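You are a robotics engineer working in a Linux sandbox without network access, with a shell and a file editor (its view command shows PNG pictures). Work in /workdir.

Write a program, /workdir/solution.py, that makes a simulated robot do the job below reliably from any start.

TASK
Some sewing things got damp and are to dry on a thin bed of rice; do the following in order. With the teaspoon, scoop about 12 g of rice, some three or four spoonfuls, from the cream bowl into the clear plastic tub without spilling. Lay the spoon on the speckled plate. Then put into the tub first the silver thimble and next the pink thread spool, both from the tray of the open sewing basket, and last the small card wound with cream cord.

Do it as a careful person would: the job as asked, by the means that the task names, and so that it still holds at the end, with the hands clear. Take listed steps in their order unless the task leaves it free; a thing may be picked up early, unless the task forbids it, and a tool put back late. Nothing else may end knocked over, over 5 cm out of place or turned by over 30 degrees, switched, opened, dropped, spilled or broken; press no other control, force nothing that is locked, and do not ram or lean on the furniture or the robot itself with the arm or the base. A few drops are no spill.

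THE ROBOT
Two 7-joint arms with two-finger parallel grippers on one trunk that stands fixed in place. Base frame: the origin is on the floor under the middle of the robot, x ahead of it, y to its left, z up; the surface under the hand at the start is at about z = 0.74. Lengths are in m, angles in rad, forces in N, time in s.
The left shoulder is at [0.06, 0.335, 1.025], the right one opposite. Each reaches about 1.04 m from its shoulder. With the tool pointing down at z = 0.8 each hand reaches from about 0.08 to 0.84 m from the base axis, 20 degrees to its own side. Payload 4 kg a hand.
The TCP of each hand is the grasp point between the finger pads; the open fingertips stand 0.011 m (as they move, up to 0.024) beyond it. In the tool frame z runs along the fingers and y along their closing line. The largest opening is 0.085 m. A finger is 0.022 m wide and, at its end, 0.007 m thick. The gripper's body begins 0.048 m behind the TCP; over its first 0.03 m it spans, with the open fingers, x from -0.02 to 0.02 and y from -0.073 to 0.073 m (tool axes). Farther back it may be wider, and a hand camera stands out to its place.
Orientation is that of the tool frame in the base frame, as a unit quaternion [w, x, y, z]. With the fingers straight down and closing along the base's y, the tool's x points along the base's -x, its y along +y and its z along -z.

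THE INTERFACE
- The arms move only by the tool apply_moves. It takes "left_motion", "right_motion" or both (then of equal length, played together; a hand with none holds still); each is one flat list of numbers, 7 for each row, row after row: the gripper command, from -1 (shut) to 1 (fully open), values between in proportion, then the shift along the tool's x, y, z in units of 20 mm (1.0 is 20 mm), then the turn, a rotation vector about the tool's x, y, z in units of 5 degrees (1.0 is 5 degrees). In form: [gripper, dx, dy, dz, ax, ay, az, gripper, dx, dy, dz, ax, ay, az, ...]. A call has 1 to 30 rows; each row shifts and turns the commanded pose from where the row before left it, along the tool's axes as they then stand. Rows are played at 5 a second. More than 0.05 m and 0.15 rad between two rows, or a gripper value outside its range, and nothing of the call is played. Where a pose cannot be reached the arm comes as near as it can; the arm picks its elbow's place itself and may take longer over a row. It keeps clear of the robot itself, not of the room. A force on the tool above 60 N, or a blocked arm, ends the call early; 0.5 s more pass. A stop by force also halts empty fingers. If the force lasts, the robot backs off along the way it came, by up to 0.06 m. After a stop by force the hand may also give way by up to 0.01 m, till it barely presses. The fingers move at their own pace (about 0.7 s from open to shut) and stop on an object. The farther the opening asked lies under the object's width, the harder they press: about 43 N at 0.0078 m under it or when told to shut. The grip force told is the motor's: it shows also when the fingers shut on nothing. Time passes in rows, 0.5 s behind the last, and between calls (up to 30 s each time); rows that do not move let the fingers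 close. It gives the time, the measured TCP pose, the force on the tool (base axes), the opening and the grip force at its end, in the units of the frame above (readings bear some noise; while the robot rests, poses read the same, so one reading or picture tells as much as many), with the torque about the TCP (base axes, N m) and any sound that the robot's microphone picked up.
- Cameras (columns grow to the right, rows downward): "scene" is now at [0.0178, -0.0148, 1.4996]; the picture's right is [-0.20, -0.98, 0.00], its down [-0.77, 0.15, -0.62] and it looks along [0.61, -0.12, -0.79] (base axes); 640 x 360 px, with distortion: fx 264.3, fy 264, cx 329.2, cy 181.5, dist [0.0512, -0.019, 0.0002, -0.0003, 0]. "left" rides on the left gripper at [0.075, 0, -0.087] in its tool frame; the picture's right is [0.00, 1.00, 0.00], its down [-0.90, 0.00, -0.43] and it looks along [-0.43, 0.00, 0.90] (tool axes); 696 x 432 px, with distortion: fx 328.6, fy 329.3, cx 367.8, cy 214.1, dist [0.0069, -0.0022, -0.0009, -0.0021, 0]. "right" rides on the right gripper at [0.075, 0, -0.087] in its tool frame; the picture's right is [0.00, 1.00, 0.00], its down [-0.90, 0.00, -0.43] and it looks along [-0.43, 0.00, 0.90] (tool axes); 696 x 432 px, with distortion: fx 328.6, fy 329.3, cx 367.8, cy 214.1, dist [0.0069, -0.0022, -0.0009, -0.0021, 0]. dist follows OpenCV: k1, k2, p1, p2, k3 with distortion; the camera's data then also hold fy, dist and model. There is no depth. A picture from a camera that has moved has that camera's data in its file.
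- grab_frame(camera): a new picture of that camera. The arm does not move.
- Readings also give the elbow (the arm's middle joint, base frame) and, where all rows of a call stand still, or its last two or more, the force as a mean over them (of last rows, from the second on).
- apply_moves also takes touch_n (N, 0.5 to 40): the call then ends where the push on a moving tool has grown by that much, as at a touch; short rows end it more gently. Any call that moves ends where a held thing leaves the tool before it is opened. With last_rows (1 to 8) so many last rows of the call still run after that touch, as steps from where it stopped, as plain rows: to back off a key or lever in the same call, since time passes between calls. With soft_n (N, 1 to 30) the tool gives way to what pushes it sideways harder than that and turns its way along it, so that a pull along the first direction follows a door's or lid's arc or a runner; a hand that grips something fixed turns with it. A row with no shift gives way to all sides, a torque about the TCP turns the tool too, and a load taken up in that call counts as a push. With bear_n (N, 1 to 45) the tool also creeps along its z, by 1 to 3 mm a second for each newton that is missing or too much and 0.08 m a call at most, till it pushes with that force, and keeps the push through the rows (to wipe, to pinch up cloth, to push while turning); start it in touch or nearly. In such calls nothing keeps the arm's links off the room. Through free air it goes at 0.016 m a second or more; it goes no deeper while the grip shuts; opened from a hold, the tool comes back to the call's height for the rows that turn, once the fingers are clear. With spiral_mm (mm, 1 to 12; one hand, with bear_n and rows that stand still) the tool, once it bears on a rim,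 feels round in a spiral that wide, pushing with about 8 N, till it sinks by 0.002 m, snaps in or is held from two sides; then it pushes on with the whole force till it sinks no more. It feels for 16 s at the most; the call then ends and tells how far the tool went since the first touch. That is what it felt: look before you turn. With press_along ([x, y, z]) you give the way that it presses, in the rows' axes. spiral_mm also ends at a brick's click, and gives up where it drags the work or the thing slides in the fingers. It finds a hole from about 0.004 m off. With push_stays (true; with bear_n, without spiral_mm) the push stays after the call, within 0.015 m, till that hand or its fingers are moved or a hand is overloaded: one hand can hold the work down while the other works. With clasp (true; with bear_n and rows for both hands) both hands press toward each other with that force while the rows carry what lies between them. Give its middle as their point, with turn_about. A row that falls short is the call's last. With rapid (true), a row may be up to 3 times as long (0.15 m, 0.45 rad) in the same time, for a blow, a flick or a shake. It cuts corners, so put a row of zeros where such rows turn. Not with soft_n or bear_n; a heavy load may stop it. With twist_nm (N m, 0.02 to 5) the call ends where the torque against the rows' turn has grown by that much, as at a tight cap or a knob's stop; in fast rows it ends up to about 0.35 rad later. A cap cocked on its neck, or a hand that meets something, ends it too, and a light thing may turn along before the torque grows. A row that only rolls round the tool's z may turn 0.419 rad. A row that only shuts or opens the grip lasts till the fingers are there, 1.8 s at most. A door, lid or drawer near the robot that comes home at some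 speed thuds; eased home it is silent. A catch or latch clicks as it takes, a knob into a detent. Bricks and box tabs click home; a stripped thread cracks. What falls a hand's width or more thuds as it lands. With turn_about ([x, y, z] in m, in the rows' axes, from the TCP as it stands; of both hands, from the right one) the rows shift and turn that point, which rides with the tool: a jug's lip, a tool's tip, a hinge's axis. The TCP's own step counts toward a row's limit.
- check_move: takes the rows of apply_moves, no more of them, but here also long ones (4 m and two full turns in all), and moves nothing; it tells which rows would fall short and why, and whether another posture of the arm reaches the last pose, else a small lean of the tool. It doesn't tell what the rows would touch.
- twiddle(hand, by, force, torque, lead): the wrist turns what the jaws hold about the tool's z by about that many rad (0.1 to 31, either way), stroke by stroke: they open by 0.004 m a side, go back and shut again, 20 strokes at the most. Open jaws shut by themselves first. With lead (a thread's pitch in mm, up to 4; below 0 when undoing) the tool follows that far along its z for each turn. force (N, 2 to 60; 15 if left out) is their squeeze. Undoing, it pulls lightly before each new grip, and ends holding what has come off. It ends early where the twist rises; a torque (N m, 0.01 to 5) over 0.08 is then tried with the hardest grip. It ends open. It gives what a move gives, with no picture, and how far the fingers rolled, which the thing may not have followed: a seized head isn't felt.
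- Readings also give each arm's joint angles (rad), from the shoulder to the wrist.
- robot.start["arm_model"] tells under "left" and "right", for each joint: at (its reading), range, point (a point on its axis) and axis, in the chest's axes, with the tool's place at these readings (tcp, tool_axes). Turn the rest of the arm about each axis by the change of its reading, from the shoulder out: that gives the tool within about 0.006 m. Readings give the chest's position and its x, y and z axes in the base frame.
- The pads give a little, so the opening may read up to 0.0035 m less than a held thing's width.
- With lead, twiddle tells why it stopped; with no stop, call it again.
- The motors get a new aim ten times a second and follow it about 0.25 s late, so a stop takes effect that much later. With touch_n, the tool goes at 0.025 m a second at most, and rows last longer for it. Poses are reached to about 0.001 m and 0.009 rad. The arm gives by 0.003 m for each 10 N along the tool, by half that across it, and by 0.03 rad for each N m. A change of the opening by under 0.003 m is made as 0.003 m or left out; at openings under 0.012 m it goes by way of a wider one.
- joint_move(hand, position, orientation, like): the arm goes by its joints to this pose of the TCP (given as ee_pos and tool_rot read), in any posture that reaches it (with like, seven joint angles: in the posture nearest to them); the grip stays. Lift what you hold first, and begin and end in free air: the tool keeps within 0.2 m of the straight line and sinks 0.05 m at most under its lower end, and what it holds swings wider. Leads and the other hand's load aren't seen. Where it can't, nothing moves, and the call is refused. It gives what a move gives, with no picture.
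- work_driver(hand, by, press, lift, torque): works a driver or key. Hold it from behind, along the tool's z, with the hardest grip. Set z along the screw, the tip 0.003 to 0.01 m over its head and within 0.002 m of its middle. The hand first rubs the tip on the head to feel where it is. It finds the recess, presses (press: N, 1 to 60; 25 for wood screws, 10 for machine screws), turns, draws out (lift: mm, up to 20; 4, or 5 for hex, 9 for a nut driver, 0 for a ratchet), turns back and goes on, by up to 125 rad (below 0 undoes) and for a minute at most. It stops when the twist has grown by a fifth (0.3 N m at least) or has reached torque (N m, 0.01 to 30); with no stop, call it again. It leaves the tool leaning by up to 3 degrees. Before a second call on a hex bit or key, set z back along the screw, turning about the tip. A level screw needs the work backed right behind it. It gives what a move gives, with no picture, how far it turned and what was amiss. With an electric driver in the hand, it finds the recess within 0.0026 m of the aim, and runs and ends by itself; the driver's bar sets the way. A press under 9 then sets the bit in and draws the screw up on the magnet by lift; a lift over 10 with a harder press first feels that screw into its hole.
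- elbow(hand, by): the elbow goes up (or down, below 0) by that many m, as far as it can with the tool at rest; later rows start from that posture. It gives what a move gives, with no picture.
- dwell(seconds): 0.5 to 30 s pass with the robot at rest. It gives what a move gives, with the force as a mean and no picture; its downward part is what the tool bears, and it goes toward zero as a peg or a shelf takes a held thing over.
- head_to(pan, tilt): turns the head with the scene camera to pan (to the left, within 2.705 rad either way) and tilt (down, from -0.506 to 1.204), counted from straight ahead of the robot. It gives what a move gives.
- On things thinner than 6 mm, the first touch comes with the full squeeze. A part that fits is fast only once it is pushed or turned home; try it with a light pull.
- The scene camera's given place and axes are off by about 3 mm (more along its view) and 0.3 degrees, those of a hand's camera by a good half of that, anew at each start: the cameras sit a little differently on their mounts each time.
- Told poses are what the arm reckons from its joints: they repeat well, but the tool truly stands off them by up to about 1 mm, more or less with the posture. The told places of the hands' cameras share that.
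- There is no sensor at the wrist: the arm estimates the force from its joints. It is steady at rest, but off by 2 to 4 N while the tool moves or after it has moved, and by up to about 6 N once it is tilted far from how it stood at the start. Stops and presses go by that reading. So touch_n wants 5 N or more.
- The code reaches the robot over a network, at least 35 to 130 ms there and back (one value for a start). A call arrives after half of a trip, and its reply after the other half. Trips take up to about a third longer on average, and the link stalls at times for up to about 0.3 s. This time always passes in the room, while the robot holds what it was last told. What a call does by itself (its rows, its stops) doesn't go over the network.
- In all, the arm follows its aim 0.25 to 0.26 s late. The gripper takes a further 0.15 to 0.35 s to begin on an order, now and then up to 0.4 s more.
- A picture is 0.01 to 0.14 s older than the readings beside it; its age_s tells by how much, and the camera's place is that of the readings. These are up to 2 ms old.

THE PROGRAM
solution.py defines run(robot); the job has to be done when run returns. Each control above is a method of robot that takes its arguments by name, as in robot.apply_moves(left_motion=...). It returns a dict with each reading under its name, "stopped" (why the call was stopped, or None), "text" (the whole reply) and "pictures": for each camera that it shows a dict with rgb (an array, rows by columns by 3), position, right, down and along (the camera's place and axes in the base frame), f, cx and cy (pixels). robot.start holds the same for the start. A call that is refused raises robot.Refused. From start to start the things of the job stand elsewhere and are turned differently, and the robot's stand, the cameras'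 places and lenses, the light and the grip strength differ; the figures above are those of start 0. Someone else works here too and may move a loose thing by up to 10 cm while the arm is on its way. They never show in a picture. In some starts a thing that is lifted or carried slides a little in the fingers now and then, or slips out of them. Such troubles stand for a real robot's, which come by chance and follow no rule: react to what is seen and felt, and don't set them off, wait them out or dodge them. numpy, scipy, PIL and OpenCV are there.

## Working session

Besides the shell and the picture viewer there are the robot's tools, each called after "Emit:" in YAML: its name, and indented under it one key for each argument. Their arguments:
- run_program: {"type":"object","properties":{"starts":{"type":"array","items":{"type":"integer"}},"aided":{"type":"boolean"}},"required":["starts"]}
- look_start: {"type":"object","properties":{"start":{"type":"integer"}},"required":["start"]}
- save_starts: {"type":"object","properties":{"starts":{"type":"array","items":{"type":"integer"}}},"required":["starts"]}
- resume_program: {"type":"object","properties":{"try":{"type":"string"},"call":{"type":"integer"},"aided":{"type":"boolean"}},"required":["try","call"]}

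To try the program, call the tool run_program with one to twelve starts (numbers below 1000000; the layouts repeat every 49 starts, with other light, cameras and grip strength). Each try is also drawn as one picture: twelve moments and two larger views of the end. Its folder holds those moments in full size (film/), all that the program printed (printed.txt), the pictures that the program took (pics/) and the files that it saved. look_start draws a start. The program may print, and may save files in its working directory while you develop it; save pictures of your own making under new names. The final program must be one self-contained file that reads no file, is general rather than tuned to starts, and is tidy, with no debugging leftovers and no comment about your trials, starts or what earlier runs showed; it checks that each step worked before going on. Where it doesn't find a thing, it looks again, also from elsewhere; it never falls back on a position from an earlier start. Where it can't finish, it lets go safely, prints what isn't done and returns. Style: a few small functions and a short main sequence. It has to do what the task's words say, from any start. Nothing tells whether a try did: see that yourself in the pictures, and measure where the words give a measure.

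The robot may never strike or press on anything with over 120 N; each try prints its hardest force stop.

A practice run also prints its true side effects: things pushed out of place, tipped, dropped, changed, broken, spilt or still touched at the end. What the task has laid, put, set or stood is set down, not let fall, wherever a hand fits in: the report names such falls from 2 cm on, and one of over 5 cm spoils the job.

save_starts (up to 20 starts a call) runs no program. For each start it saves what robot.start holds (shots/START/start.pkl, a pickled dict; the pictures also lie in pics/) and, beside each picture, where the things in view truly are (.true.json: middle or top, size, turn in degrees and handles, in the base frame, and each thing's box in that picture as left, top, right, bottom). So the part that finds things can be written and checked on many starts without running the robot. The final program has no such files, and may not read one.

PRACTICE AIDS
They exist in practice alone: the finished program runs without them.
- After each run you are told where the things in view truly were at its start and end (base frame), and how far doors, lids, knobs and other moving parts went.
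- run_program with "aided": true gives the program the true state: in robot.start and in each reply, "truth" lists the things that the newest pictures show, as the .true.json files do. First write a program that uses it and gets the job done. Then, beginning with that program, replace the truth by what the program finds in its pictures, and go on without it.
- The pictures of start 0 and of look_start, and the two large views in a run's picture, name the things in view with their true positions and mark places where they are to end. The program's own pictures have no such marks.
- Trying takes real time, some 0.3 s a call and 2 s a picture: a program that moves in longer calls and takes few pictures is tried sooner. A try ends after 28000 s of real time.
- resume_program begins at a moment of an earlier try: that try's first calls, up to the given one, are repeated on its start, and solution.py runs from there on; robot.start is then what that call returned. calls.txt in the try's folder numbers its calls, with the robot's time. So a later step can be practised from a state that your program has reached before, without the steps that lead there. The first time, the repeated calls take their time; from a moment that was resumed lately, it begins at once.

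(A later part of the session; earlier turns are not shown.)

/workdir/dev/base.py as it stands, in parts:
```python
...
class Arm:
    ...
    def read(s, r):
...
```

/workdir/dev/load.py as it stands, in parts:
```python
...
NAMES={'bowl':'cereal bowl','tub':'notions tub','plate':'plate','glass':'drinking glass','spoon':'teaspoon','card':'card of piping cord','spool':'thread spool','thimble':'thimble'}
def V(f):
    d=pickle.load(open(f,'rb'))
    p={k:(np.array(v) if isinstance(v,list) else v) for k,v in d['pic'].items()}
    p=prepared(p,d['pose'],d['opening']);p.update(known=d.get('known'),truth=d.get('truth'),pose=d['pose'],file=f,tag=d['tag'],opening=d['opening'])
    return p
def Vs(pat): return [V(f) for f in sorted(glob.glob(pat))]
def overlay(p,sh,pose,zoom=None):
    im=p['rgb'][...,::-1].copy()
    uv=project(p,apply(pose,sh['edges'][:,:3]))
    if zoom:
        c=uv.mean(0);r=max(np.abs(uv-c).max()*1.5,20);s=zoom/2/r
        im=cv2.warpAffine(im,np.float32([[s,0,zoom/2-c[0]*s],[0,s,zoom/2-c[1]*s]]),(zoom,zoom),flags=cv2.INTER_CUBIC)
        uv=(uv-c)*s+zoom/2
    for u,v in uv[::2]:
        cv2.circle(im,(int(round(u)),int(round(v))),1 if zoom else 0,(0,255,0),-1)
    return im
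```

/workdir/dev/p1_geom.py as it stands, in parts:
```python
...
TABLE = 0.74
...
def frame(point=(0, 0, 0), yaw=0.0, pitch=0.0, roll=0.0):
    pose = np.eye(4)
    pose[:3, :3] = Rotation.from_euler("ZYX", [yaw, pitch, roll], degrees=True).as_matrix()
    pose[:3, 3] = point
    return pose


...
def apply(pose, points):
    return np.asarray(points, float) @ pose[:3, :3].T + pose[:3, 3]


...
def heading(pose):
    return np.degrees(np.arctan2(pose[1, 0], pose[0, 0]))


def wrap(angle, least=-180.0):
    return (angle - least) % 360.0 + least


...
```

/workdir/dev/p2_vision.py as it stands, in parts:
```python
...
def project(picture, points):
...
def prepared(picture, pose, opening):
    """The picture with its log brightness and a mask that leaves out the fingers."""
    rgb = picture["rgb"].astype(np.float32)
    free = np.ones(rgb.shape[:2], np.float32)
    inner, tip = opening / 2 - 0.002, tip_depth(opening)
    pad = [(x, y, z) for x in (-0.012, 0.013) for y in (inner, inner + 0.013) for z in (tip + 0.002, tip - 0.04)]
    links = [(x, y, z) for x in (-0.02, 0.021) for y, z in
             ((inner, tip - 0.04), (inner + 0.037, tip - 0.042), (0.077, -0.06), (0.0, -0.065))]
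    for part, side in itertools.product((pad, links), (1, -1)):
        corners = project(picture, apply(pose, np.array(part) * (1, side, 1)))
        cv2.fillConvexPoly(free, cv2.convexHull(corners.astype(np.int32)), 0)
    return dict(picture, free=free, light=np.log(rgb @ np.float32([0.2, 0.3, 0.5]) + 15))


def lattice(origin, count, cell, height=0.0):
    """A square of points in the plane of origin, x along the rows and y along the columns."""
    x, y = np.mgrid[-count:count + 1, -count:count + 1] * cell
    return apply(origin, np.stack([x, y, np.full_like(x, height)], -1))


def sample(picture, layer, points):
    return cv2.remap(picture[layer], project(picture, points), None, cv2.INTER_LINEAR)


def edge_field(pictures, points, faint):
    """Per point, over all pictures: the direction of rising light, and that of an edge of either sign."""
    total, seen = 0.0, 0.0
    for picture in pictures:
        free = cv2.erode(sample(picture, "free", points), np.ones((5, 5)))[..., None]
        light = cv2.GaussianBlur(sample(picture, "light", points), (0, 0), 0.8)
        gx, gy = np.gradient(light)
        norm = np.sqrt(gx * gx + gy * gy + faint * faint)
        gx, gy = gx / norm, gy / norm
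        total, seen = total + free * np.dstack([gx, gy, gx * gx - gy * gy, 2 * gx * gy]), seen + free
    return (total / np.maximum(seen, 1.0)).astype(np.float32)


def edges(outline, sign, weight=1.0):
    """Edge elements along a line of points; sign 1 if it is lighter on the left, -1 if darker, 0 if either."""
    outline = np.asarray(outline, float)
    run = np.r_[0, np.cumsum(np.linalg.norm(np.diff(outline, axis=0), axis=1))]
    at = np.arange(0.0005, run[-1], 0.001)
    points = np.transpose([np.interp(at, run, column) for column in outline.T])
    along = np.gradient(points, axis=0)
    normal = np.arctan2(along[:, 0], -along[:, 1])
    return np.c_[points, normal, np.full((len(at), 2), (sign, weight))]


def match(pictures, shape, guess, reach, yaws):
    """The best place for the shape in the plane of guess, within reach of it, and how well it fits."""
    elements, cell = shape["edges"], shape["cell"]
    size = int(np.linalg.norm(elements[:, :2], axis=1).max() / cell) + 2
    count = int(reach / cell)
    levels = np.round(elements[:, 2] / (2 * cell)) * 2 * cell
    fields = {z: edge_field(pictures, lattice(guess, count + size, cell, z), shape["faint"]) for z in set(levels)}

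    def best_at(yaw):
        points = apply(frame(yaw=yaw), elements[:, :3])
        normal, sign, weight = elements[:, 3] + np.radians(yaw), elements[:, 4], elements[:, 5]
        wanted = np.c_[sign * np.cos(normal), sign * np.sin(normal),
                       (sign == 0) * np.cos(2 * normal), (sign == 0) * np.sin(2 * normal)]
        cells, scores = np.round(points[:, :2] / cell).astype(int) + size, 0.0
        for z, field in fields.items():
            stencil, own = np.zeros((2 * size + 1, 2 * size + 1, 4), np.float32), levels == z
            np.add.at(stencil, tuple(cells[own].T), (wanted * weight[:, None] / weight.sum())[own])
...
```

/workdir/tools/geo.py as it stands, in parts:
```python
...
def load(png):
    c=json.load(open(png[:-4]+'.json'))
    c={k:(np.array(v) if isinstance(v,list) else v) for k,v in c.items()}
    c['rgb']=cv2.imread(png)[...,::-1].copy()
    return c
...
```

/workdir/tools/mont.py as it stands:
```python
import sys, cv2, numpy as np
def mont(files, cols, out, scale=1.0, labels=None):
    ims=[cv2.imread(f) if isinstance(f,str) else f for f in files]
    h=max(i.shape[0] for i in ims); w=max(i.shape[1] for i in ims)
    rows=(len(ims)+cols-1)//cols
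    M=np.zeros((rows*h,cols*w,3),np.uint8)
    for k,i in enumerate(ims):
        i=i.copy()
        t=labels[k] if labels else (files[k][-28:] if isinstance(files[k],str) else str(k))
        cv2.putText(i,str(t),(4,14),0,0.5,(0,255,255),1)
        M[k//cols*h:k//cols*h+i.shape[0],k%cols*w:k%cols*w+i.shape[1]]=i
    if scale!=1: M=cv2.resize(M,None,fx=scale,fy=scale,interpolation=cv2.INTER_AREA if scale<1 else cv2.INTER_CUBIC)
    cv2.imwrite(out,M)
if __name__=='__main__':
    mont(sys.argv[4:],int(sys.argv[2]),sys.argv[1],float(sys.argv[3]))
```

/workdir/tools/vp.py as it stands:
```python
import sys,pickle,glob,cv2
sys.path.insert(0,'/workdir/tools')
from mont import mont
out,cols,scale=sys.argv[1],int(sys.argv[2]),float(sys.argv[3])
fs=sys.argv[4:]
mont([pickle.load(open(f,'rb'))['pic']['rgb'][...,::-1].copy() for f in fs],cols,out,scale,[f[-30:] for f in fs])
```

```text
truly, at the end (base frame, m): teaspoon middle [0.478, -0.164, 0.747], turned 93.0 degrees; cereal bowl middle [0.59, -0.15, 0.774], turned 90.0 degrees; notions tub middle [0.77, -0.13, 0.765], turned 90.0 degrees; plate middle [0.389, -0.428, 0.753], turned -38.0 degrees; thimble middle [0.725, 0.425, 0.82], turned 90.0 degrees; thread spool middle [0.785, 0.4, 0.825], turned 90.0 degrees; card of piping cord middle [0.513, 0.114, 0.755], turned -136.0 degrees; sewing basket lid middle [0.69, 0.511, 0.914], turned to 108.0 degrees (shut 0.0, open 108.0); notions tray middle [0.69, 0.369, 0.821], turned 90.0 degrees; thread spool middle [0.605, 0.412, 0.825], turned 90.0 degrees; thread spool middle [0.65, 0.325, 0.825], turned 90.0 degrees; sewing basket middle [0.69, 0.369, 0.784], turned 90.0 degrees; elastic roll middle [0.765, 0.322, 0.824], turned 90.0 degrees; basket handle middle [0.69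, 0.459, 0.772], turned to 116.0 degrees (shut -116.0, open 116.0); starch can cap middle [0.498, 0.392, 0.864], turned 100.0 degrees; steam iron heat dial middle [0.663, 0.219, 0.828], turned to 0.0 degrees (shut 0.0, open 270.0)
truly, parts that move: sewing basket lid turns from 0 (shut) to 108 (open) degrees: 108 at the start, 108 to 108 on the way, 108 at the end; basket handle turns from -116 (shut) to 116 (open) degrees: 116 at the start, 116 to 116 on the way, 116 at the end; steam iron heat dial turns from 0 (shut) to 270 (open) degrees: 0 at the start, 0 to 0 on the way, 0 at the end
'pictures'] None 'every row is in reach'
CHECK (0.25, 0.05, -60) ['stopped', 'text', 'every row is in reach', 'truth', 'pictures'] None 'every row is in reach'
CHECK (0.25, 0.05, 0) ['stopped', 'text', 'every row is in reach', 'truth', 'pictures'] None 'every row is in reach'
CHECK (0.25, 0.05, 60) ['stopped', 'text', 'every row is in reach', 'truth', 'pictures'] None 'every row is in reach'
CHECK (0.25, 0.05, 120) ['stopped', 'text', 'every row is in reach', 'truth', 'pictures'] None 'every row is in reach'
CHECK (0.25, 0.05, 180) ['stopped', 'text', 'every row is in reach', 'truth', 'pictures'] None 'every row is in reach'
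CHECK (0.25, 0.05, 210) ['stopped', 'text', 'every row is in reach', 'truth', 'pictures'] None 'every row is in reach'
CHECK (0.25, 0.05, 240) ['stopped', 'text', 'every row is in reach', 'truth', 'pictures'] None 'every row is in reach'
CHECK (0.45, 0.05, -110) ['stopped', 'text', 'every row is in reach', 'truth', 'pictures'] None 'every row is in reach'
CHECK (0.45, 0.05, -60) ['stopped', 'text', 'every row is in reach', 'truth', 'pictures'] None 'every row is in reach'
CHECK (0.45, 0.05, 0) ['stopped', 'text', 'every row is in reach', 'truth', 'pictures'] None 'every row is in reach'
CHECK (0.45, 0.05, 60) ['stopped', 'text', 'every row is in reach', 'truth', 'pictures'] None 'every row is in reach'
CHECK (0.45, 0.05, 120) ['stopped', 'text', 'every row is in reach', 'truth', 'pictures'] None 'every row is in reach'
CHECK (0.45, 0.05, 180) ['stopped', 'text', 'every row is in reach', 'truth', 'pictures'] None 'every row is in reach'
CHECK (0.45, 0.05, 210) ['stopped', 'text', 'every row is in reach', 'truth', 'pictures'] None 'every row is in reach'
CHECK (0.45, 0.05, 240) ['stopped', 'text', 'every row is in reach', 'truth', 'pictures'] None 'every row is in reach'
   33.7 right [ 0.478  -0.2311  0.939 ] gap 0.0851 0.1 q [-0.365, 0.443, -0.478, 1.787, -0.19, 0.935, 1.613] elb [0.2239, -0.399, 1.4058] 
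   36.7 right [0.4779 0.0535 0.9841] gap 0.0851 0.1 q [0.468, 0.469, -0.311, 1.539, 0.044, 0.824, 0.302] elb [0.231, -0.2499, 1.4011] 
   38.7 left [0.6379 0.3852 0.9211] gap 0.0851 0.0 q [-0.33, 0.545, -0.312, 1.663, 0.227, 0.579, -0.079] elb [0.2629, 0.4062, 1.386] 
   40.3 left [0.7083 0.3849 0.9212] gap 0.0851 0.2 q [-0.265, 0.682, -0.284, 1.396, 0.239, 0.707, -0.079] elb [0.3139, 0.405, 1.3518] 
   41.9 left [0.6698 0.402  0.9222] gap 0.0851 0.0 q [-0.124, 0.593, -0.086, 1.534, 0.248, 0.658, -0.454] elb [0.2922, 0.3639, 1.3742]
```

```bash
cd /workdir && grep -h CHECK runs/010_start*/printed.txt | grep -v "'every row is in reach'$" | cut -c1-420 | head -8; echo; grep -h "left \[" runs/010_start*/printed.txt | grep -o "elb \[[^]]*\]" | awk -F, '{print $2}' | sort -n | tail -3; grep -h -E "leant|stopped in|out of reach|short" runs/010_start*/printed.txt | grep -v CHECK | cut -c1-300 | head -5; grep -c CHANGE runs/010_start*/printed.txt | tr '\n' ' '
```

```text
CHECK (0.25, -0.1, 60) ['stopped', 'text', 'right hand would fall short', 'truth', 'pictures'] None 'right hand would fall short: row 3 (row 3: joint 4 at its end (1 is at the shoulder); short by 0.098 m and 0.07 rad; no clear posture reaches the last pose from here; it does with the tool turned by [-0.227, 0.14, 0.0] rad about the base axes)'
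CHECK (0.25, -0.1, 60) ['stopped', 'text', 'right hand would fall short', 'truth', 'pictures'] None 'right hand would fall short: row 3 (row 3: joint 4 at its end (1 is at the shoulder); short by 0.099 m and 0.105 rad; no clear posture reaches the last pose from here; it does with the tool turned by [-0.227, 0.122, 0.0] rad about the base axes)'
CHECK (0.25, -0.1, 60) ['stopped', 'text', 'right hand would fall short', 'truth', 'pictures'] None 'right hand would fall short: row 3 (row 3: joint 4 at its end (1 is at the shoulder); short by 0.099 m and 0.105 rad; no clear posture reaches the last pose from here; it does with the tool turned by [-0.227, 0.14, 0.0] rad about the base axes)'
CHECK (0.25, -0.1, 60) ['stopped', 'text', 'right hand would fall short', 'truth', 'pictures'] None 'right hand would fall short: row 3 (row 3: joint 4 at its end (1 is at the shoulder); short by 0.098 m and 0.087 rad; no clear posture reaches the last pose from here; it does with the tool turned by [-0.227, 0.122, 0.0] rad about the base axes)'
CHECK (0.25, -0.1, 60) ['stopped', 'text', 'right hand would fall short', 'truth', 'pictures'] None 'right hand would fall short: row 3 (row 3: joint 4 at its end (1 is at the shoulder); short by 0.099 m and 0.105 rad; no clear posture reaches the last pose from here; it does with the tool turned by [-0.227, 0.14, 0.0] rad about the base axes)'
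CHECK (0.25, -0.1, 60) ['stopped', 'text', 'right hand would fall short', 'truth', 'pictures'] None 'right hand would fall short: row 3 (row 3: joint 4 at its end (1 is at the shoulder); short by 0.099 m and 0.105 rad; no clear posture reaches the last pose from here; it does with the tool turned by [-0.227, 0.14, 0.0] rad about the base axes)'
CHECK (0.25, -0.1, 60) ['stopped', 'text', 'right hand would fall short', 'truth', 'pictures'] None 'right hand would fall short: row 3 (row 3: joint 4 at its end (1 is at the shoulder); short by 0.098 m and 0.087 rad; no clear posture reaches the last pose from here; it does with the tool turned by [-0.227, 0.14, 0.0] rad about the base axes)'
CHECK (0.25, -0.1, 60) ['stopped', 'text', 'right hand would fall short', 'truth', 'pictures'] None 'right hand would fall short: row 3 (row 3: joint 4 at its end (1 is at the shoulder); short by 0.099 m and 0.105 rad; no clear posture reaches the last pose from here; it does with the tool turned by [-0.227, 0.122, 0.0] rad about the base axes)'

 0.4062
 0.4291
 0.4309
runs/010_start10/printed.txt:0 runs/010_start11/printed.txt:0 runs/010_start12/printed.txt:0 runs/010_start13/printed.txt:0 runs/010_start14/printed.txt:0 runs/010_start3/printed.txt:0 runs/010_start32/printed.txt:0 runs/010_start5/printed.txt:0 runs/010_start6/printed.txt:0 runs/010_start7/printed.txt:0 runs/010_start8/printed.txt:0 runs/010_start9/printed.txt:0 
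```

```bash
cd /workdir && python3 - <<'EOF'
s=open('dev/p2_vision.py').read()
s=s[:s.index('def edge_field')]
s=s.replace("((inner, tip - 0.04), (inner + 0.037, tip - 0.042), (0.077, -0.06), (0.0, -0.065))]","((inner, tip - 0.04), (inner + 0.032, tip - 0.046), (0.073, -0.075), (0.0, -0.075))]")
s+='''def edge_field(pictures, points, faint):
    """Per point, over all pictures: where the light rises, how an edge of either sign runs, and its strength."""
    total, seen = np.zeros((5, *points.shape[:2]), np.float32), 0.0
    for picture in pictures:
        free = cv2.erode(sample(picture, "free", points), np.ones((5, 5)))
        gx, gy = np.gradient(cv2.GaussianBlur(sample(picture, "light", points), (0, 0), 0.8))
        gx, gy = (gx, gy) / np.sqrt(gx * gx + gy * gy + faint * faint)
        total += free * np.array([gx, gy, gx * gx - gy * gy, 2 * gx * gy, gx * gx + gy * gy])
        seen = seen + free
    return total / np.maximum(seen, 1.0).astype(np.float32)


def score_map(fields, marks, yaw, cell, size):
    """How well the marks, turned by yaw, fit at each place; fields holds an edge field for each height."""
    normal, (signed, either, calm) = marks[:, 3] + np.radians(yaw), marks[:, 4:].T
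    wanted = np.array([signed * np.cos(normal), signed * np.sin(normal),
                       either * np.cos(2 * normal), either * np.sin(2 * normal), -calm])
    cells = np.round(apply(frame(yaw=yaw), marks[:, :3])[:, :2] / cell).astype(int) + size
    nearest = np.abs(marks[:, 2:3] - list(fields)).argmin(1)
    scores = 0.0
    for level, field in enumerate(fields.values()):
        for layer, weights in zip(field, wanted * (nearest == level)):
            if weights.any():
                stencil = np.zeros((2 * size + 1, 2 * size + 1), np.float32)
                np.add.at(stencil, tuple(cells.T), weights)
                scores = scores + cv2.matchTemplate(layer, stencil, cv2.TM_CCORR)
    return scores / np.abs(marks[:, 4:6]).sum()


def peaks(pictures, shape, guess, reach, yaws, cell, layer, count):
    """The best few (score, pose) of the shape in the plane of guess; heights are taken in steps of layer."""
    marks = shape["marks"]
    size, steps = int(np.linalg.norm(marks[:, :2], axis=1).max() / cell) + 2, int(reach / cell)
    layers = np.round(marks[:, 2] / layer)
    fields = {z: edge_field(pictures, lattice(guess, steps + size, cell, z), shape["faint"])
              for z in (marks[layers == k, 2].mean() for k in set(layers))}
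    scores = np.array([score_map(fields, marks, yaw, cell, size) for yaw in yaws])
    found = []
    for _ in range(count):
        turn, row, column = np.unravel_index(scores.argmax(), scores.shape)
        found.append((float(scores.max()), guess @ frame(((row - steps) * cell, (column - steps) * cell, 0), yaws[turn])))
        near = (np.abs(wrap(yaws - yaws[turn])) < 30, slice(max(row - 5, 0), row + 6), slice(max(column - 5, 0), column + 6))
        scores[near] = -1
    return found


def refine(pictures, shape, guess, reach=0.005):
    yaws = np.linspace(-6, 6, 9) if shape["period"] else np.zeros(1)
    return peaks(pictures, shape, guess, reach, yaws, shape["cell"], 0.006, 1)[0]


def search(pictures, shape, guess, reach, count=6):
    """Likely (score, pose) of the shape within reach of guess, the best first."""
    yaws = np.arange(0, shape["period"] or 1, 6.0)
    rough = peaks(pictures, shape, guess, reach, yaws, 2.2 * shape["cell"], 0.04, count)
    return sorted((refine(pictures, shape, pose) for _, pose in rough), key=lambda found: -found[0])
'''
open('dev/p2_vision.py','w').write(s)
EOF
cat > dev/p3_shapes.py <<'EOF'


# ---------------------------------------------------------------- what the things look like

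def ring(radius, z, half=(0.0, 0.0)):
    """A circle, or with half a rectangle with corners of that radius, counter-clockwise."""
    a = np.radians(np.arange(2.5, 365, 5))
    unit = np.c_[np.cos(a), np.sin(a)]
    return np.c_[radius * unit + np.sign(unit) * half, np.full(len(a), z)]


def marks(line, light=0.0, edge=0.0, calm=0.0, shift=0.0):
    """Marks along a line (shifted to its right), weighted for: lighter on its left, any edge, no edge."""
    line = np.asarray(line, float)
    run = np.r_[0, np.cumsum(np.linalg.norm(np.diff(line, axis=0), axis=1))]
    points = np.transpose([np.interp(np.arange(0.0005, run[-1], 0.001), run, column) for column in line.T])
    dx, dy, _ = np.gradient(points, axis=0).T
    normal = np.arctan2(dx, -dy)
    points[:, :2] -= shift * np.c_[np.cos(normal), np.sin(normal)]
    return np.c_[points, normal, np.full((len(points), 3), (light, edge, calm))]


def stripe(line, width, light):
    return np.r_[marks(line, light, shift=width / 2), marks(line, -light, shift=-width / 2)]


def shape(cell, faint, least, period, *parts):
    """Grid size, edge strength that counts as faint, least score, yaw after which it looks the same."""
    return dict(cell=cell, faint=faint, least=least, period=period, marks=np.concatenate(parts))


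# The spoon's right edge from the handle's end to the tip, as it lies on a table.
SPOON_SIDE = np.array([(-70, 0, 1.5), (-69, -3, 1.5), (-65, -4.4, 1), (-56, -4.4, 1), (-40, -3.8, 3), (-20, -3.1, 7),
                       (0, -2.4, 10), (18, -2.2, 12), (25, -3.5, 11), (29, -8.5, 11), (34, -12, 11), (40, -14, 11),
                       (46, -14.4, 11), (53, -13.2, 11), (60, -10.6, 11), (66, -6.8, 11), (69, -3.5, 11),
                       (70, 0, 11)]) / 1000
SPOON_OUTLINE = np.r_[SPOON_SIDE, SPOON_SIDE[-2::-1] * (1, -1, 1)]

SHAPES = {
    "bowl": shape(0.0015, 0.06, 0.5, 0, marks(ring(0.075, 0.067), light=1)),
    "plate": shape(0.002, 0.06, 0.5, 0, marks(ring(0.108, 0.025), light=1)),
    "tub": shape(0.0012, 0.05, 0.45, 180, marks(ring(0.011, 0.05, (0.034, 0.054)), light=1)),
    "glass": shape(0.0012, 0.02, 0.2, 0, marks(ring(0.0425, 0.148), edge=1), marks(ring(0.048, 0.148), calm=0.4),
                   marks(ring(0.036, 0.148), calm=0.4)),
    "tray": shape(0.001, 0.04, 0.4, 360, stripe(ring(0.0045, 0.026, (0.118, 0.077)), 0.003, 1),
                  stripe([(0, -0.08, 0.026), (0, 0.08, 0.026)], 0.003, 2),
                  stripe([(-0.12, 0, 0.026), (0, 0, 0.026)], 0.003, 2)),
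    "spoon": shape(0.001, 0.05, 0.35, 360, marks(SPOON_OUTLINE, edge=1), marks(SPOON_OUTLINE, calm=0.6, shift=0.008)),
    "card": shape(0.001, 0.06, 0.35, 180, marks(ring(0.005, 0.016, (0.028, 0.025)), light=1),
                  *[stripe([(x, -0.02, 0.028), (x, 0.02, 0.028)], 0.003, -0.4) for x in np.arange(-2.5, 3) * 0.009]),
    "spool": shape(0.0006, 0.03, 0.5, 0, marks(ring(0.0145, 0.03), light=1), marks(ring(0.0035, 0.03), light=-3)),
    "thimble": shape(0.0005, 0.01, 0.25, 0, marks(ring(0.0068, 0.021), edge=1), marks(ring(0.0095, 0.0), edge=0.5),
                     marks(ring(0.003, 0.021), calm=1), marks(ring(0.016, 0.01), calm=0.2)),
}
EOF
sed -i "s/sh\['edges'\]\[:,:3\]/sh['marks'][sh['marks'][:,6]==0,:3]/" dev/load.py
cat > dev/t2.py <<'EOF'
exec(open('dev/load.py').read())
names=sys.argv[1].split(',')
for run in sorted(glob.glob('runs/010_*'))[int(sys.argv[2])::int(sys.argv[3])]:
    vs=Vs(f'{run}/v0[0-8]*.pkl');K=V(f'{run}/v13_thimble.pkl')['known']
    off=np.array(K['cereal bowl']['centre'])-(.59,-.2,0)
    out=[]
    for n in names:
        sh=SHAPES[n];t=time.time()
        tr=K.get(NAMES.get(n),{})
        if n=='tray': g,r,p=frame((.69,.33,.81)),.15,vs[:4];tr=dict(centre=off+(.69,.319,0),yaw=0)
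        elif n in('spool','thimble'): g,r,p=frame(off*[1,1,0]+(.69,.319,.81)),.12,vs[2:4]
        else: g,r,p=frame((.55,-.2,TABLE)),.42,vs[4:]
        if n=='spool': tr=dict(centre=off+(.785,.35,0),yaw=0)
        f=search(p,sh,g,r)
        d=[np.linalg.norm(q[:2,3]-tr['centre'][:2])<.012 and (sh['period']!=360 or abs(wrap(heading(q)-tr['yaw']))<20) for s,q in f]
        good=[x for x,y in zip(f,d) if y];bad=[x for x,y in zip(f,d) if not y]
        e=(good[0][1][:2,3]-tr['centre'][:2])*1000 if good else (99,99)
        ey=wrap(heading(good[0][1])-tr['yaw']+(90 if n=='tub' else 0),-90)%180 if good and sh['period'] else 0
        out.append('%s %.2f/%.2f (%+.0f %+.0f %+.0f) %.0fs'%(n,good[0][0] if good else 0,bad[0][0] if bad else 0,*e,(ey+90)%180-90,time.time()-t))
    print(run[-8:],' | '.join(out),flush=True)
EOF
export OMP_NUM_THREADS=1 OPENBLAS_NUM_THREADS=1; (python3 dev/t2.py bowl,plate,tub,glass,tray,spoon,card,spool,thimble 0 2 > /tmp/a.txt &  python3 dev/t2.py bowl,plate,tub,glass,tray,spoon,card,spool,thimble 1 2 > /tmp/b.txt; wait); cat /tmp/a.txt /tmp/b.txt
```

```text
_start10 bowl 0.98/0.33 (+1 +2 +0) 0s | plate 0.88/0.27 (+2 +1 +0) 0s | tub 0.93/0.68 (-1 +1 +0) 1s | glass 0.00/0.21 (+99 +99 +0) 0s | tray 0.79/0.66 (+1 +0 +0) 1s | spoon 0.68/0.46 (+1 +0 +0) 2s | card 0.61/0.38 (+2 -0 +0) 1s | spool 0.98/0.98 (+1 -0 +0) 0s | thimble 0.27/0.14 (+1 +1 +0) 0s
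_start12 bowl 0.98/0.34 (-1 +2 +0) 0s | plate 0.94/0.26 (-0 +1 +0) 0s | tub 0.91/0.66 (-2 +2 +0) 1s | glass 0.00/0.20 (+99 +99 +0) 0s | tray 0.86/0.70 (-3 +1 +0) 1s | spoon 0.73/0.50 (-1 +1 +0) 2s | card 0.71/0.38 (-0 +0 +1) 1s | spool 0.99/0.98 (-3 +1 +0) 0s | thimble 0.37/0.14 (-3 +2 +0) 0s
_start14 bowl 0.98/0.31 (-0 +2 +0) 0s | plate 0.95/0.27 (+1 +4 +0) 0s | tub 0.81/0.63 (-2 +2 +0) 1s | glass 0.00/0.20 (+99 +99 +0) 0s | tray 0.73/0.59 (+0 +0 +0) 2s | spoon 0.67/0.50 (+1 +3 -0) 2s | card 0.67/0.39 (+2 +1 -0) 1s | spool 0.98/0.98 (-1 -0 +0) 0s | thimble 0.23/0.00 (+0 +0 +0) 0s
_start32 bowl 0.98/0.37 (-0 -2 +0) 0s | plate 0.95/0.26 (+1 -1 +0) 0s | tub 0.85/0.50 (-2 -3 +0) 1s | glass 0.00/0.19 (+99 +99 +0) 0s | tray 0.86/0.70 (+2 -1 +0) 1s | spoon 0.62/0.50 (+0 -2 +0) 2s | card 0.62/0.39 (+0 -2 -0) 1s | spool 0.97/0.98 (+1 -1 +0) 0s | thimble 0.15/-0.04 (+1 -0 +0) 0s
0_start6 bowl 0.98/0.30 (+3 +0 +0) 0s | plate 0.95/0.22 (+4 +1 +0) 0s | tub 0.90/0.63 (+3 +1 +0) 1s | glass 0.00/0.13 (+99 +99 +0) 0s | tray 0.25/0.25 (-3 -0 +0) 1s | spoon 0.00/0.46 (+99 +99 +0) 2s | card 0.58/0.38 (+3 -0 +2) 1s | spool 0.91/0.95 (-1 -1 +0) 0s | thimble 0.24/0.14 (-0 -1 +0) 0s
0_start8 bowl 0.95/0.40 (-2 +3 +0) 0s | plate 0.90/0.28 (+1 +2 +0) 0s | tub 0.80/0.48 (-3 +1 +0) 1s | glass 0.00/0.07 (+99 +99 +0) 0s | tray 0.81/0.66 (-2 -0 +0) 1s | spoon 0.68/0.51 (+0 +1 +1) 2s | card 0.52/0.39 (-2 +1 -3) 1s | spool 0.98/0.98 (-2 +1 +0) 0s | thimble 0.25/0.06 (-1 +1 +0) 0s
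_start11 bowl 0.99/0.32 (-4 +0 +0) 0s | plate 0.92/0.27 (-3 +1 +0) 0s | tub 0.87/0.62 (-6 -0 +0) 1s | glass 0.00/0.16 (+99 +99 +0) 0s | tray 0.64/0.51 (-1 +2 +0) 1s | spoon 0.66/0.55 (-3 -1 +0) 2s | card 0.60/0.39 (-3 -1 +1) 1s | spool 0.97/0.98 (-1 +2 +0) 0s | thimble 0.23/-0.02 (-1 +3 +0) 0s
_start13 bowl 0.99/0.38 (-0 -1 +0) 0s | plate 0.97/0.26 (+1 +1 +0) 0s | tub 0.87/0.53 (-1 -0 +0) 1s | glass 0.00/0.40 (+99 +99 +0) 0s | tray 0.86/0.71 (+0 -3 +0) 1s | spoon 0.55/0.50 (+0 -1 -0) 2s | card 0.75/0.55 (+1 -0 -0) 1s | spool 0.98/0.98 (-1 -3 +0) 0s | thimble 0.31/0.09 (-0 -2 +0) 0s
0_start3 bowl 0.98/0.32 (-5 +2 +0) 0s | plate 0.93/0.26 (-4 +2 +0) 0s | tub 0.81/0.69 (-7 +1 +0) 1s | glass 0.00/0.19 (+99 +99 +0) 0s | tray 0.90/0.74 (+2 +1 +0) 1s | spoon 0.64/0.54 (-4 +1 +1) 2s | card 0.60/0.40 (-3 -0 +0) 1s | spool 0.97/0.98 (+3 +1 +0) 0s | thimble 0.25/0.03 (+2 +2 +0) 0s
0_start5 bowl 0.98/0.33 (-1 +2 +0) 0s | plate 0.95/0.24 (-2 +2 +0) 0s | tub 0.92/0.61 (-2 +1 +0) 1s | glass 0.00/0.21 (+99 +99 +0) 0s | tray 0.80/0.62 (+1 +0 +0) 1s | spoon 0.59/0.48 (-2 +1 +1) 2s | card 0.67/0.37 (-1 +1 -1) 1s | spool 0.98/0.98 (+1 +0 +0) 0s | thimble 0.30/0.09 (+1 +1 +0) 0s
0_start7 bowl 0.96/0.36 (-0 +1 +0) 0s | plate 0.85/0.26 (+1 +3 +0) 0s | tub 0.69/0.52 (-1 +1 +0) 1s | glass 0.00/0.12 (+99 +99 +0) 0s | tray 0.89/0.73 (+1 -1 +0) 2s | spoon 0.64/0.48 (+1 +2 +0) 2s | card 0.57/0.41 (-1 +1 +2) 1s | spool 0.98/0.98 (+0 -0 +0) 0s | thimble 0.27/0.10 (+1 +1 +0) 0s
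0_start9 bowl 0.99/0.31 (+1 +2 +0) 0s | plate 0.88/0.26 (+4 +1 +0) 0s | tub 0.91/0.67 (+0 +2 +0) 1s | glass 0.00/0.44 (+99 +99 +0) 0s | tray 0.72/0.58 (-1 -0 +0) 1s | spoon 0.58/0.57 (+2 +2 +0) 2s | card 0.75/0.41 (+1 +1 -1) 1s | spool 0.98/0.98 (-1 -1 +0) 0s | thimble 0.26/0.05 (-1 +0 +0) 0s
```

```bash
cd /workdir && cat > dev/t3.py <<'EOF'
exec(open('dev/load.py').read())
ims=[]
for run in ('010_start3','010_start6','010_start8','010_start32'):
    vs=Vs(f'runs/{run}/v0[4-9]*.pkl');K=V(f'runs/{run}/v13_thimble.pkl')['known']
    c=K['drinking glass']['centre']
    for p in [vs[0],vs[1],vs[2],vs[3],vs[5]]:
        im=sample(p,'rgb',lattice(frame((c[0],c[1],TABLE)),130,.0006,.148))[...,::-1]
        im=np.clip(im*2.0,0,255).astype(np.uint8)
        for a in np.radians(np.arange(0,360,45)): cv2.circle(im,(int(130+71*np.cos(a)),int(130+71*np.sin(a))),1,(0,255,0),-1)
        ims.append(im)
    f=[x for x in search(vs[:5],SHAPES['spoon'],frame((.55,-.2,TABLE)),.42) if np.linalg.norm(x[1][:2,3]-K['teaspoon']['centre'][:2])>.012]
    for s,pose in f[:2]:
        p=min(vs[:5],key=lambda p:np.linalg.norm(project(p,pose[:3,3])-(368,150)))
        ims.append(overlay(p,SHAPES['spoon'],pose,261))
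mont(ims,7,'view/a.png')
EOF
python3 dev/t3.py; python3 tools/vp.py view/b.png 4 0.68 runs/010_start6/v0[0-7]*.pkl
```

```text
(no output)
```

View /workdir/view/a.png

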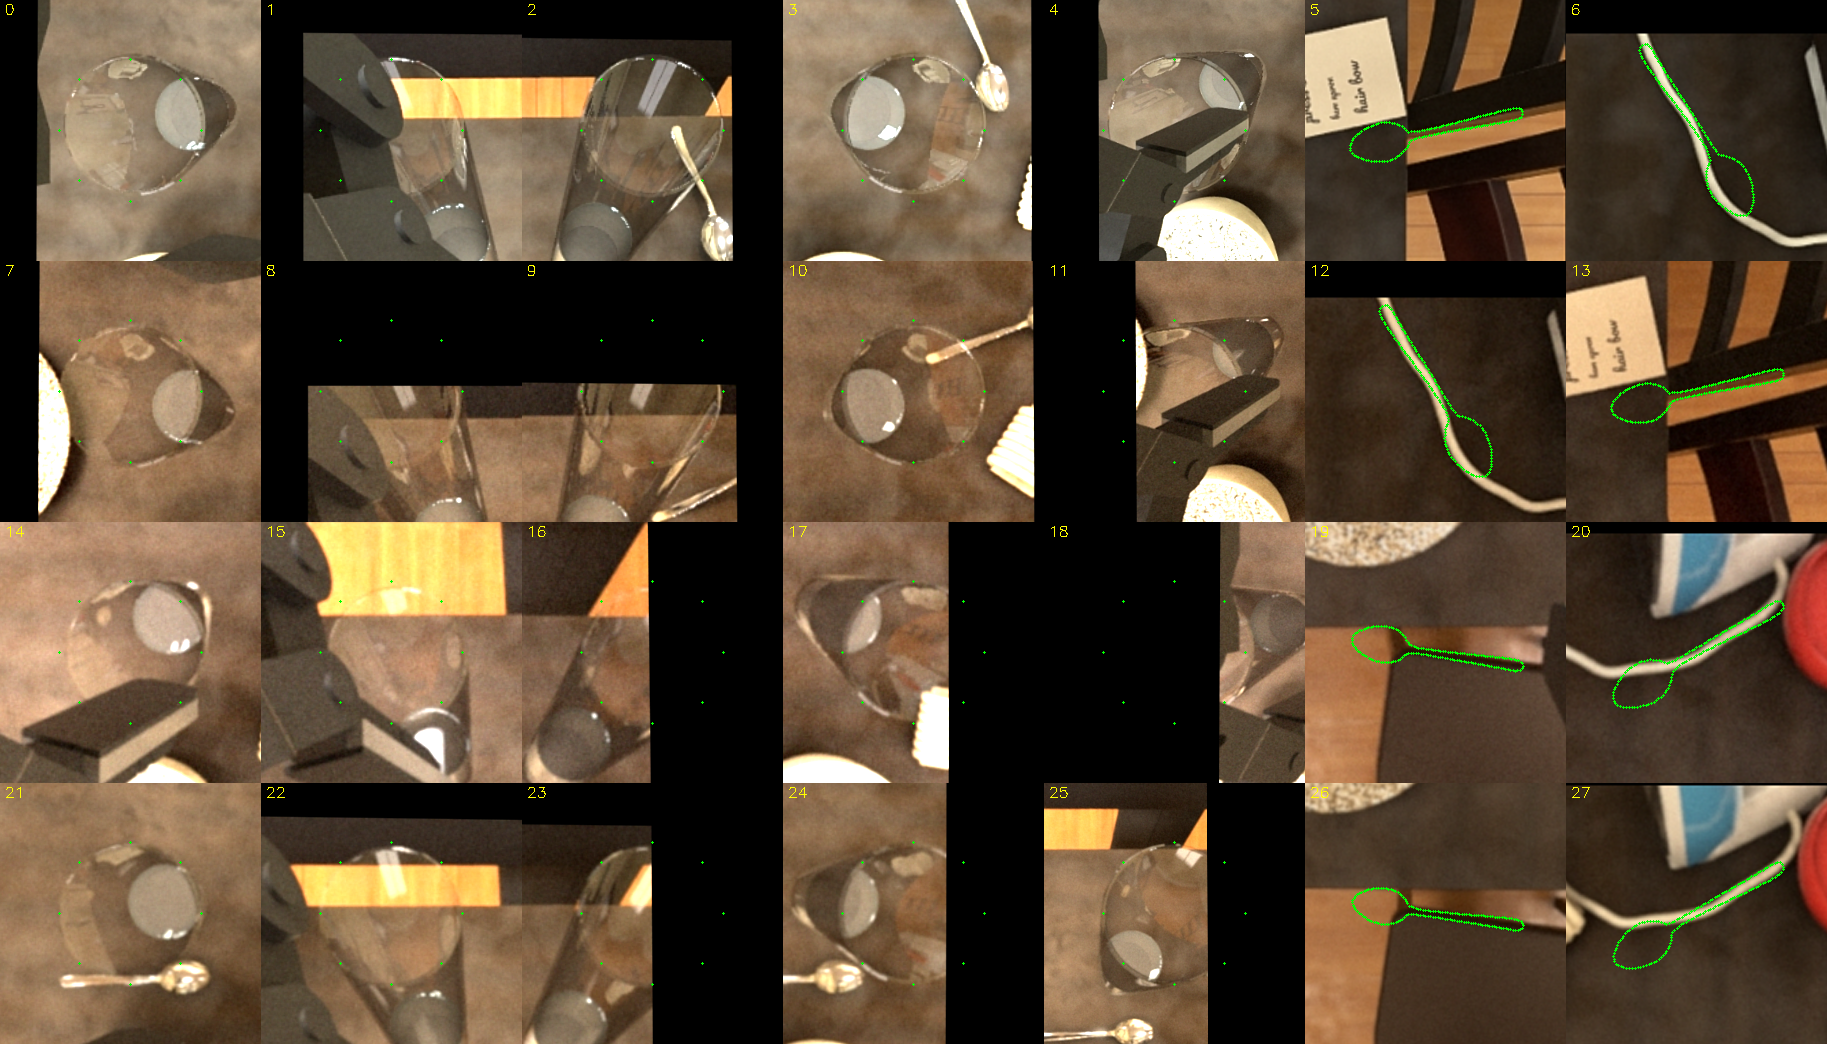

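View /workdir/view/b.png

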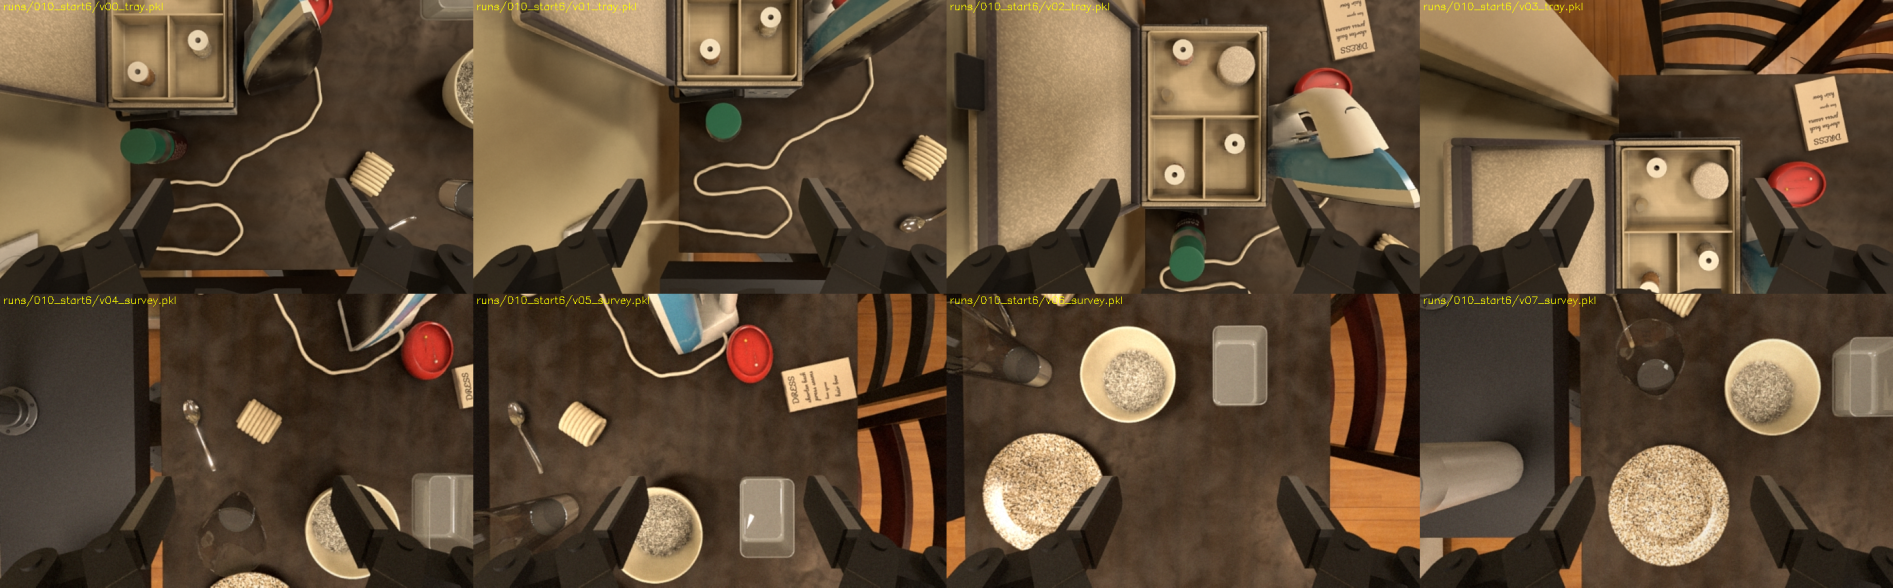

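```bash
cd /workdir && cat > dev/t4.py <<'EOF'
exec(open('dev/load.py').read())
acc={}
def add(key,p,origin,n,cell,z,faint):
    f=edge_field(p,lattice(origin,n,cell,z),faint);acc[key]=acc.get(key,0)+f/12
for run in sorted(glob.glob('runs/010_*')):
    vs=Vs(f'{run}/v*.pkl');K=vs[-1]['known']
    def org(n,z=TABLE): t=K[n];return frame((*t['centre'][:2],z),t['yaw'])
    off=(np.array(K['cereal bowl']['centre'])-(.59,-.2,0))*[1,1,0]
    b=refine(vs[4:9],SHAPES['bowl'],org('cereal bowl'),.01)[1];cal=frame(b[:3,3]-org('cereal bowl')[:3,3])
    for z in (0.0,.008,.016,.024,.14,.148): add(('glass',z),vs[4:10],cal@org('drinking glass'),60,.001,z,.02)
    sp=refine(vs[2:4],SHAPES['spool'],frame(off+(.785,.35,.81)),.01)[1];cal=frame(sp[:3,3]-(off+(.785,.35,.81)))
    add(('tray',.026),vs[2:4],cal@frame(off+(.69,.319,.81)),150,.001,.026,.04)
    sp=refine(vs[11:],SHAPES['spool'],frame(off+(.785,.35,.81)),.01)[1];cal=frame(sp[:3,3]-(off+(.785,.35,.81)))
    for z in (0,.018,.021): add(('thimble',z),vs[11:],cal@frame(off+(.725,.375,.81)),50,.0005,z,.01)
    for z in (.016,.028):
        c=refine(vs[10:11],SHAPES['card'],org('card of piping cord'),.01)[1]
        add(('card',z),vs[10:11],c,50,.001,z,.06)
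ims=[]
for (n,z),f in acc.items():
    N=f.shape[1]//2;x,y=np.mgrid[-N:N+1,-N:N+1];a=np.arctan2(y,x);r=np.hypot(x,y).round().astype(int)
    if n in('glass','thimble'):
        s=-(f[0]*np.cos(a)+f[1]*np.sin(a));e=f[2]*np.cos(2*a)+f[3]*np.sin(2*a)
        rr=range(20,46) if n=='glass' else range(8,26)
        print(n,z,'r from',rr[0]);print(' light',' '.join('%3d'%(100*s[r==k].mean()) for k in rr));print(' edge ',' '.join('%3d'%(100*e[r==k].mean()) for k in rr))
    if n=='tray':
        for nm,v in (('x light',f[0][:,N+20:N+60].mean(1)),('x edge',f[2][:,N+20:N+60].mean(1)),('y light',f[1][N-90:N-30].mean(0)),('y edge',-f[2][N-90:N-30].mean(0))):
            print(nm,[(int(k-N),int(100*v[k])) for k in range(1,len(v)-1) if abs(v[k])>.4 and abs(v[k])>=abs(v[k-1]) and abs(v[k])>=abs(v[k+1])])
    if n=='card':
        for nm,v in (('x light',f[0][:,N-15:N+15].mean(1)),('y light',f[1][N-20:N+20].mean(0))):
            print(n,z,nm,[(int(k-N),int(100*v[k])) for k in range(1,len(v)-1) if abs(v[k])>.2 and abs(v[k])>=abs(v[k-1]) and abs(v[k])>=abs(v[k+1])])
EOF
python3 dev/t4.py
```

```text
glass 0.0 r from 20
 light   8  10  12  12  11  11   9   1  -5  -5  -2  -2  -5  -9 -11 -10  -9  -8  -6  -4  -4  -4  -4  -3  -1   0
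 edge   10  12  16  17  20  23  23  20  22  25  26  20  11   6   4   3   2   2   1   1   3   4   3   4   3   3
glass 0.008 r from 20
 light   5   4   4   6   8   8   9  12  12   9   2  -4 -10 -14 -16 -13  -8  -3  -1   0   1   2   1   0   0   0
 edge    6   6   8  11  11  15  20  25  27  27  27  28  26  20  13   9   7   5   4   4   4   5   5   5   5   4
glass 0.016 r from 20
 light   6   6   3   0   2   5   4  -1  -8 -10  -3   5  11  12   9   5   1   0   0   1   2   2   1  -1  -3  -5
 edge    6   7   7   8   9  13  17  20  24  26  26  25  24  23  22  19  16  14  13  13  11  10   8   6   5   3
glass 0.024 r from 20
 light   9   8   4  -2 -10 -17 -15 -10  -4   1   5  10  16  20  21  20  18  15  11   6   1  -5 -10 -12 -13 -13
 edge    9   9  11  15  19  21  20  16  13  12  13  18  23  27  29  29  28  27  24  20  15  11   7   5   4   3
glass 0.14 r from 20
 light   2   3   3   3   2   0   0   0   2   3   4   3   3   5  10  17  23  26  22  17  12   8   3   0   1   7
 edge   -3  -2  -1  -1  -1  -1  -1  -1   0   0   0   1   2   3   6  10  16  22  26  29  29  28  28  26  24  23
glass 0.148 r from 20
 light   1   0   1   1   0  -1   0   1   2   2   2   4   4   5   5   8  10  10   6   1   3  18  34  40  32  19
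 edge   -4  -3  -2  -2  -2   0   0   0   0   1   1   1   2   2   3   3   6   9  15  30  39  43  46  46  38  23
x light [(-138, 67), (-135, 74), (-133, 80), (-123, 70), (-120, -86), (-99, 52), (-14, -40), (-1, 81), (2, -75), (109, -47), (120, 93), (124, -93), (127, 89), (133, -96), (137, -84)]
x edge [(-142, 49), (-138, 70), (-133, 80), (-129, 82), (-123, 71), (-120, 83), (-2, 75), (2, 74), (4, 52), (121, 87), (124, 94), (127, 95), (133, 92), (137, 78)]
y light [(-108, -42), (-101, -40), (-90, 91), (-86, -86), (-82, 96), (-79, -96), (-66, 82), (-61, 71), (-2, 85), (2, -99), (7, 83), (13, 80), (78, 64), (82, -98), (85, 86), (90, -97), (94, 91), (97, -81), (102, -45), (107, 98)]
y edge [(-91, 85), (-85, 78), (-82, 93), (-79, 93), (-73, 75), (-66, 68), (-61, 56), (-2, 73), (2, 98), (7, 69), (13, 65), (78, 42), (82, 96), (85, 82), (90, 94), (94, 85), (97, 65), (107, 97)]
thimble 0 r from 8
 light -12 -11  -9  -4   3  10  14  15  14   9   2  -2 -10 -18 -28 -38 -48 -55
 edge    2   1   0  -2   0   5  11  14  18  27  38  41  37  35  31  32  36  39
thimble 0.018 r from 8
 light   6   1 -10 -21 -29 -18   4  23  27  17  -3 -21 -33 -41 -47 -55 -59 -60
 edge    5  14  26  33  37  29  29  30  31  24  21  25  32  36  37  38  39  38
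thimble 0.021 r from 8
 light   3  -1 -16 -22 -14   3  17  22  10  -8 -25 -35 -39 -44 -46 -50 -53 -53
 edge    1  10  29  44  49  45  35  26  19  19  23  30  34  34  33  32  33  33
card 0.016 x light [(-34, 84), (-30, 82), (-24, -75), (-20, 71), (-16, -73), (-12, 67), (-7, -76), (-3, 71), (2, -77), (6, 73), (11, -75), (15, 72), (20, -73), (24, 73), (30, -80), (35, -96), (40, 34)]
card 0.016 y light [(-34, -36), (-30, 88), (30, -96), (34, 34)]
card 0.028 x light [(-34, 80), (-29, 89), (-23, -86), (-20, 83), (-15, -83), (-11, 85), (-6, -85), (-3, 84), (2, -84), (6, 84), (11, -84), (14, 84), (19, -83), (23, 84), (29, -88), (34, -95), (39, 32)]
card 0.028 y light [(-34, -29), (-28, 86), (29, -94), (33, 37)]
```

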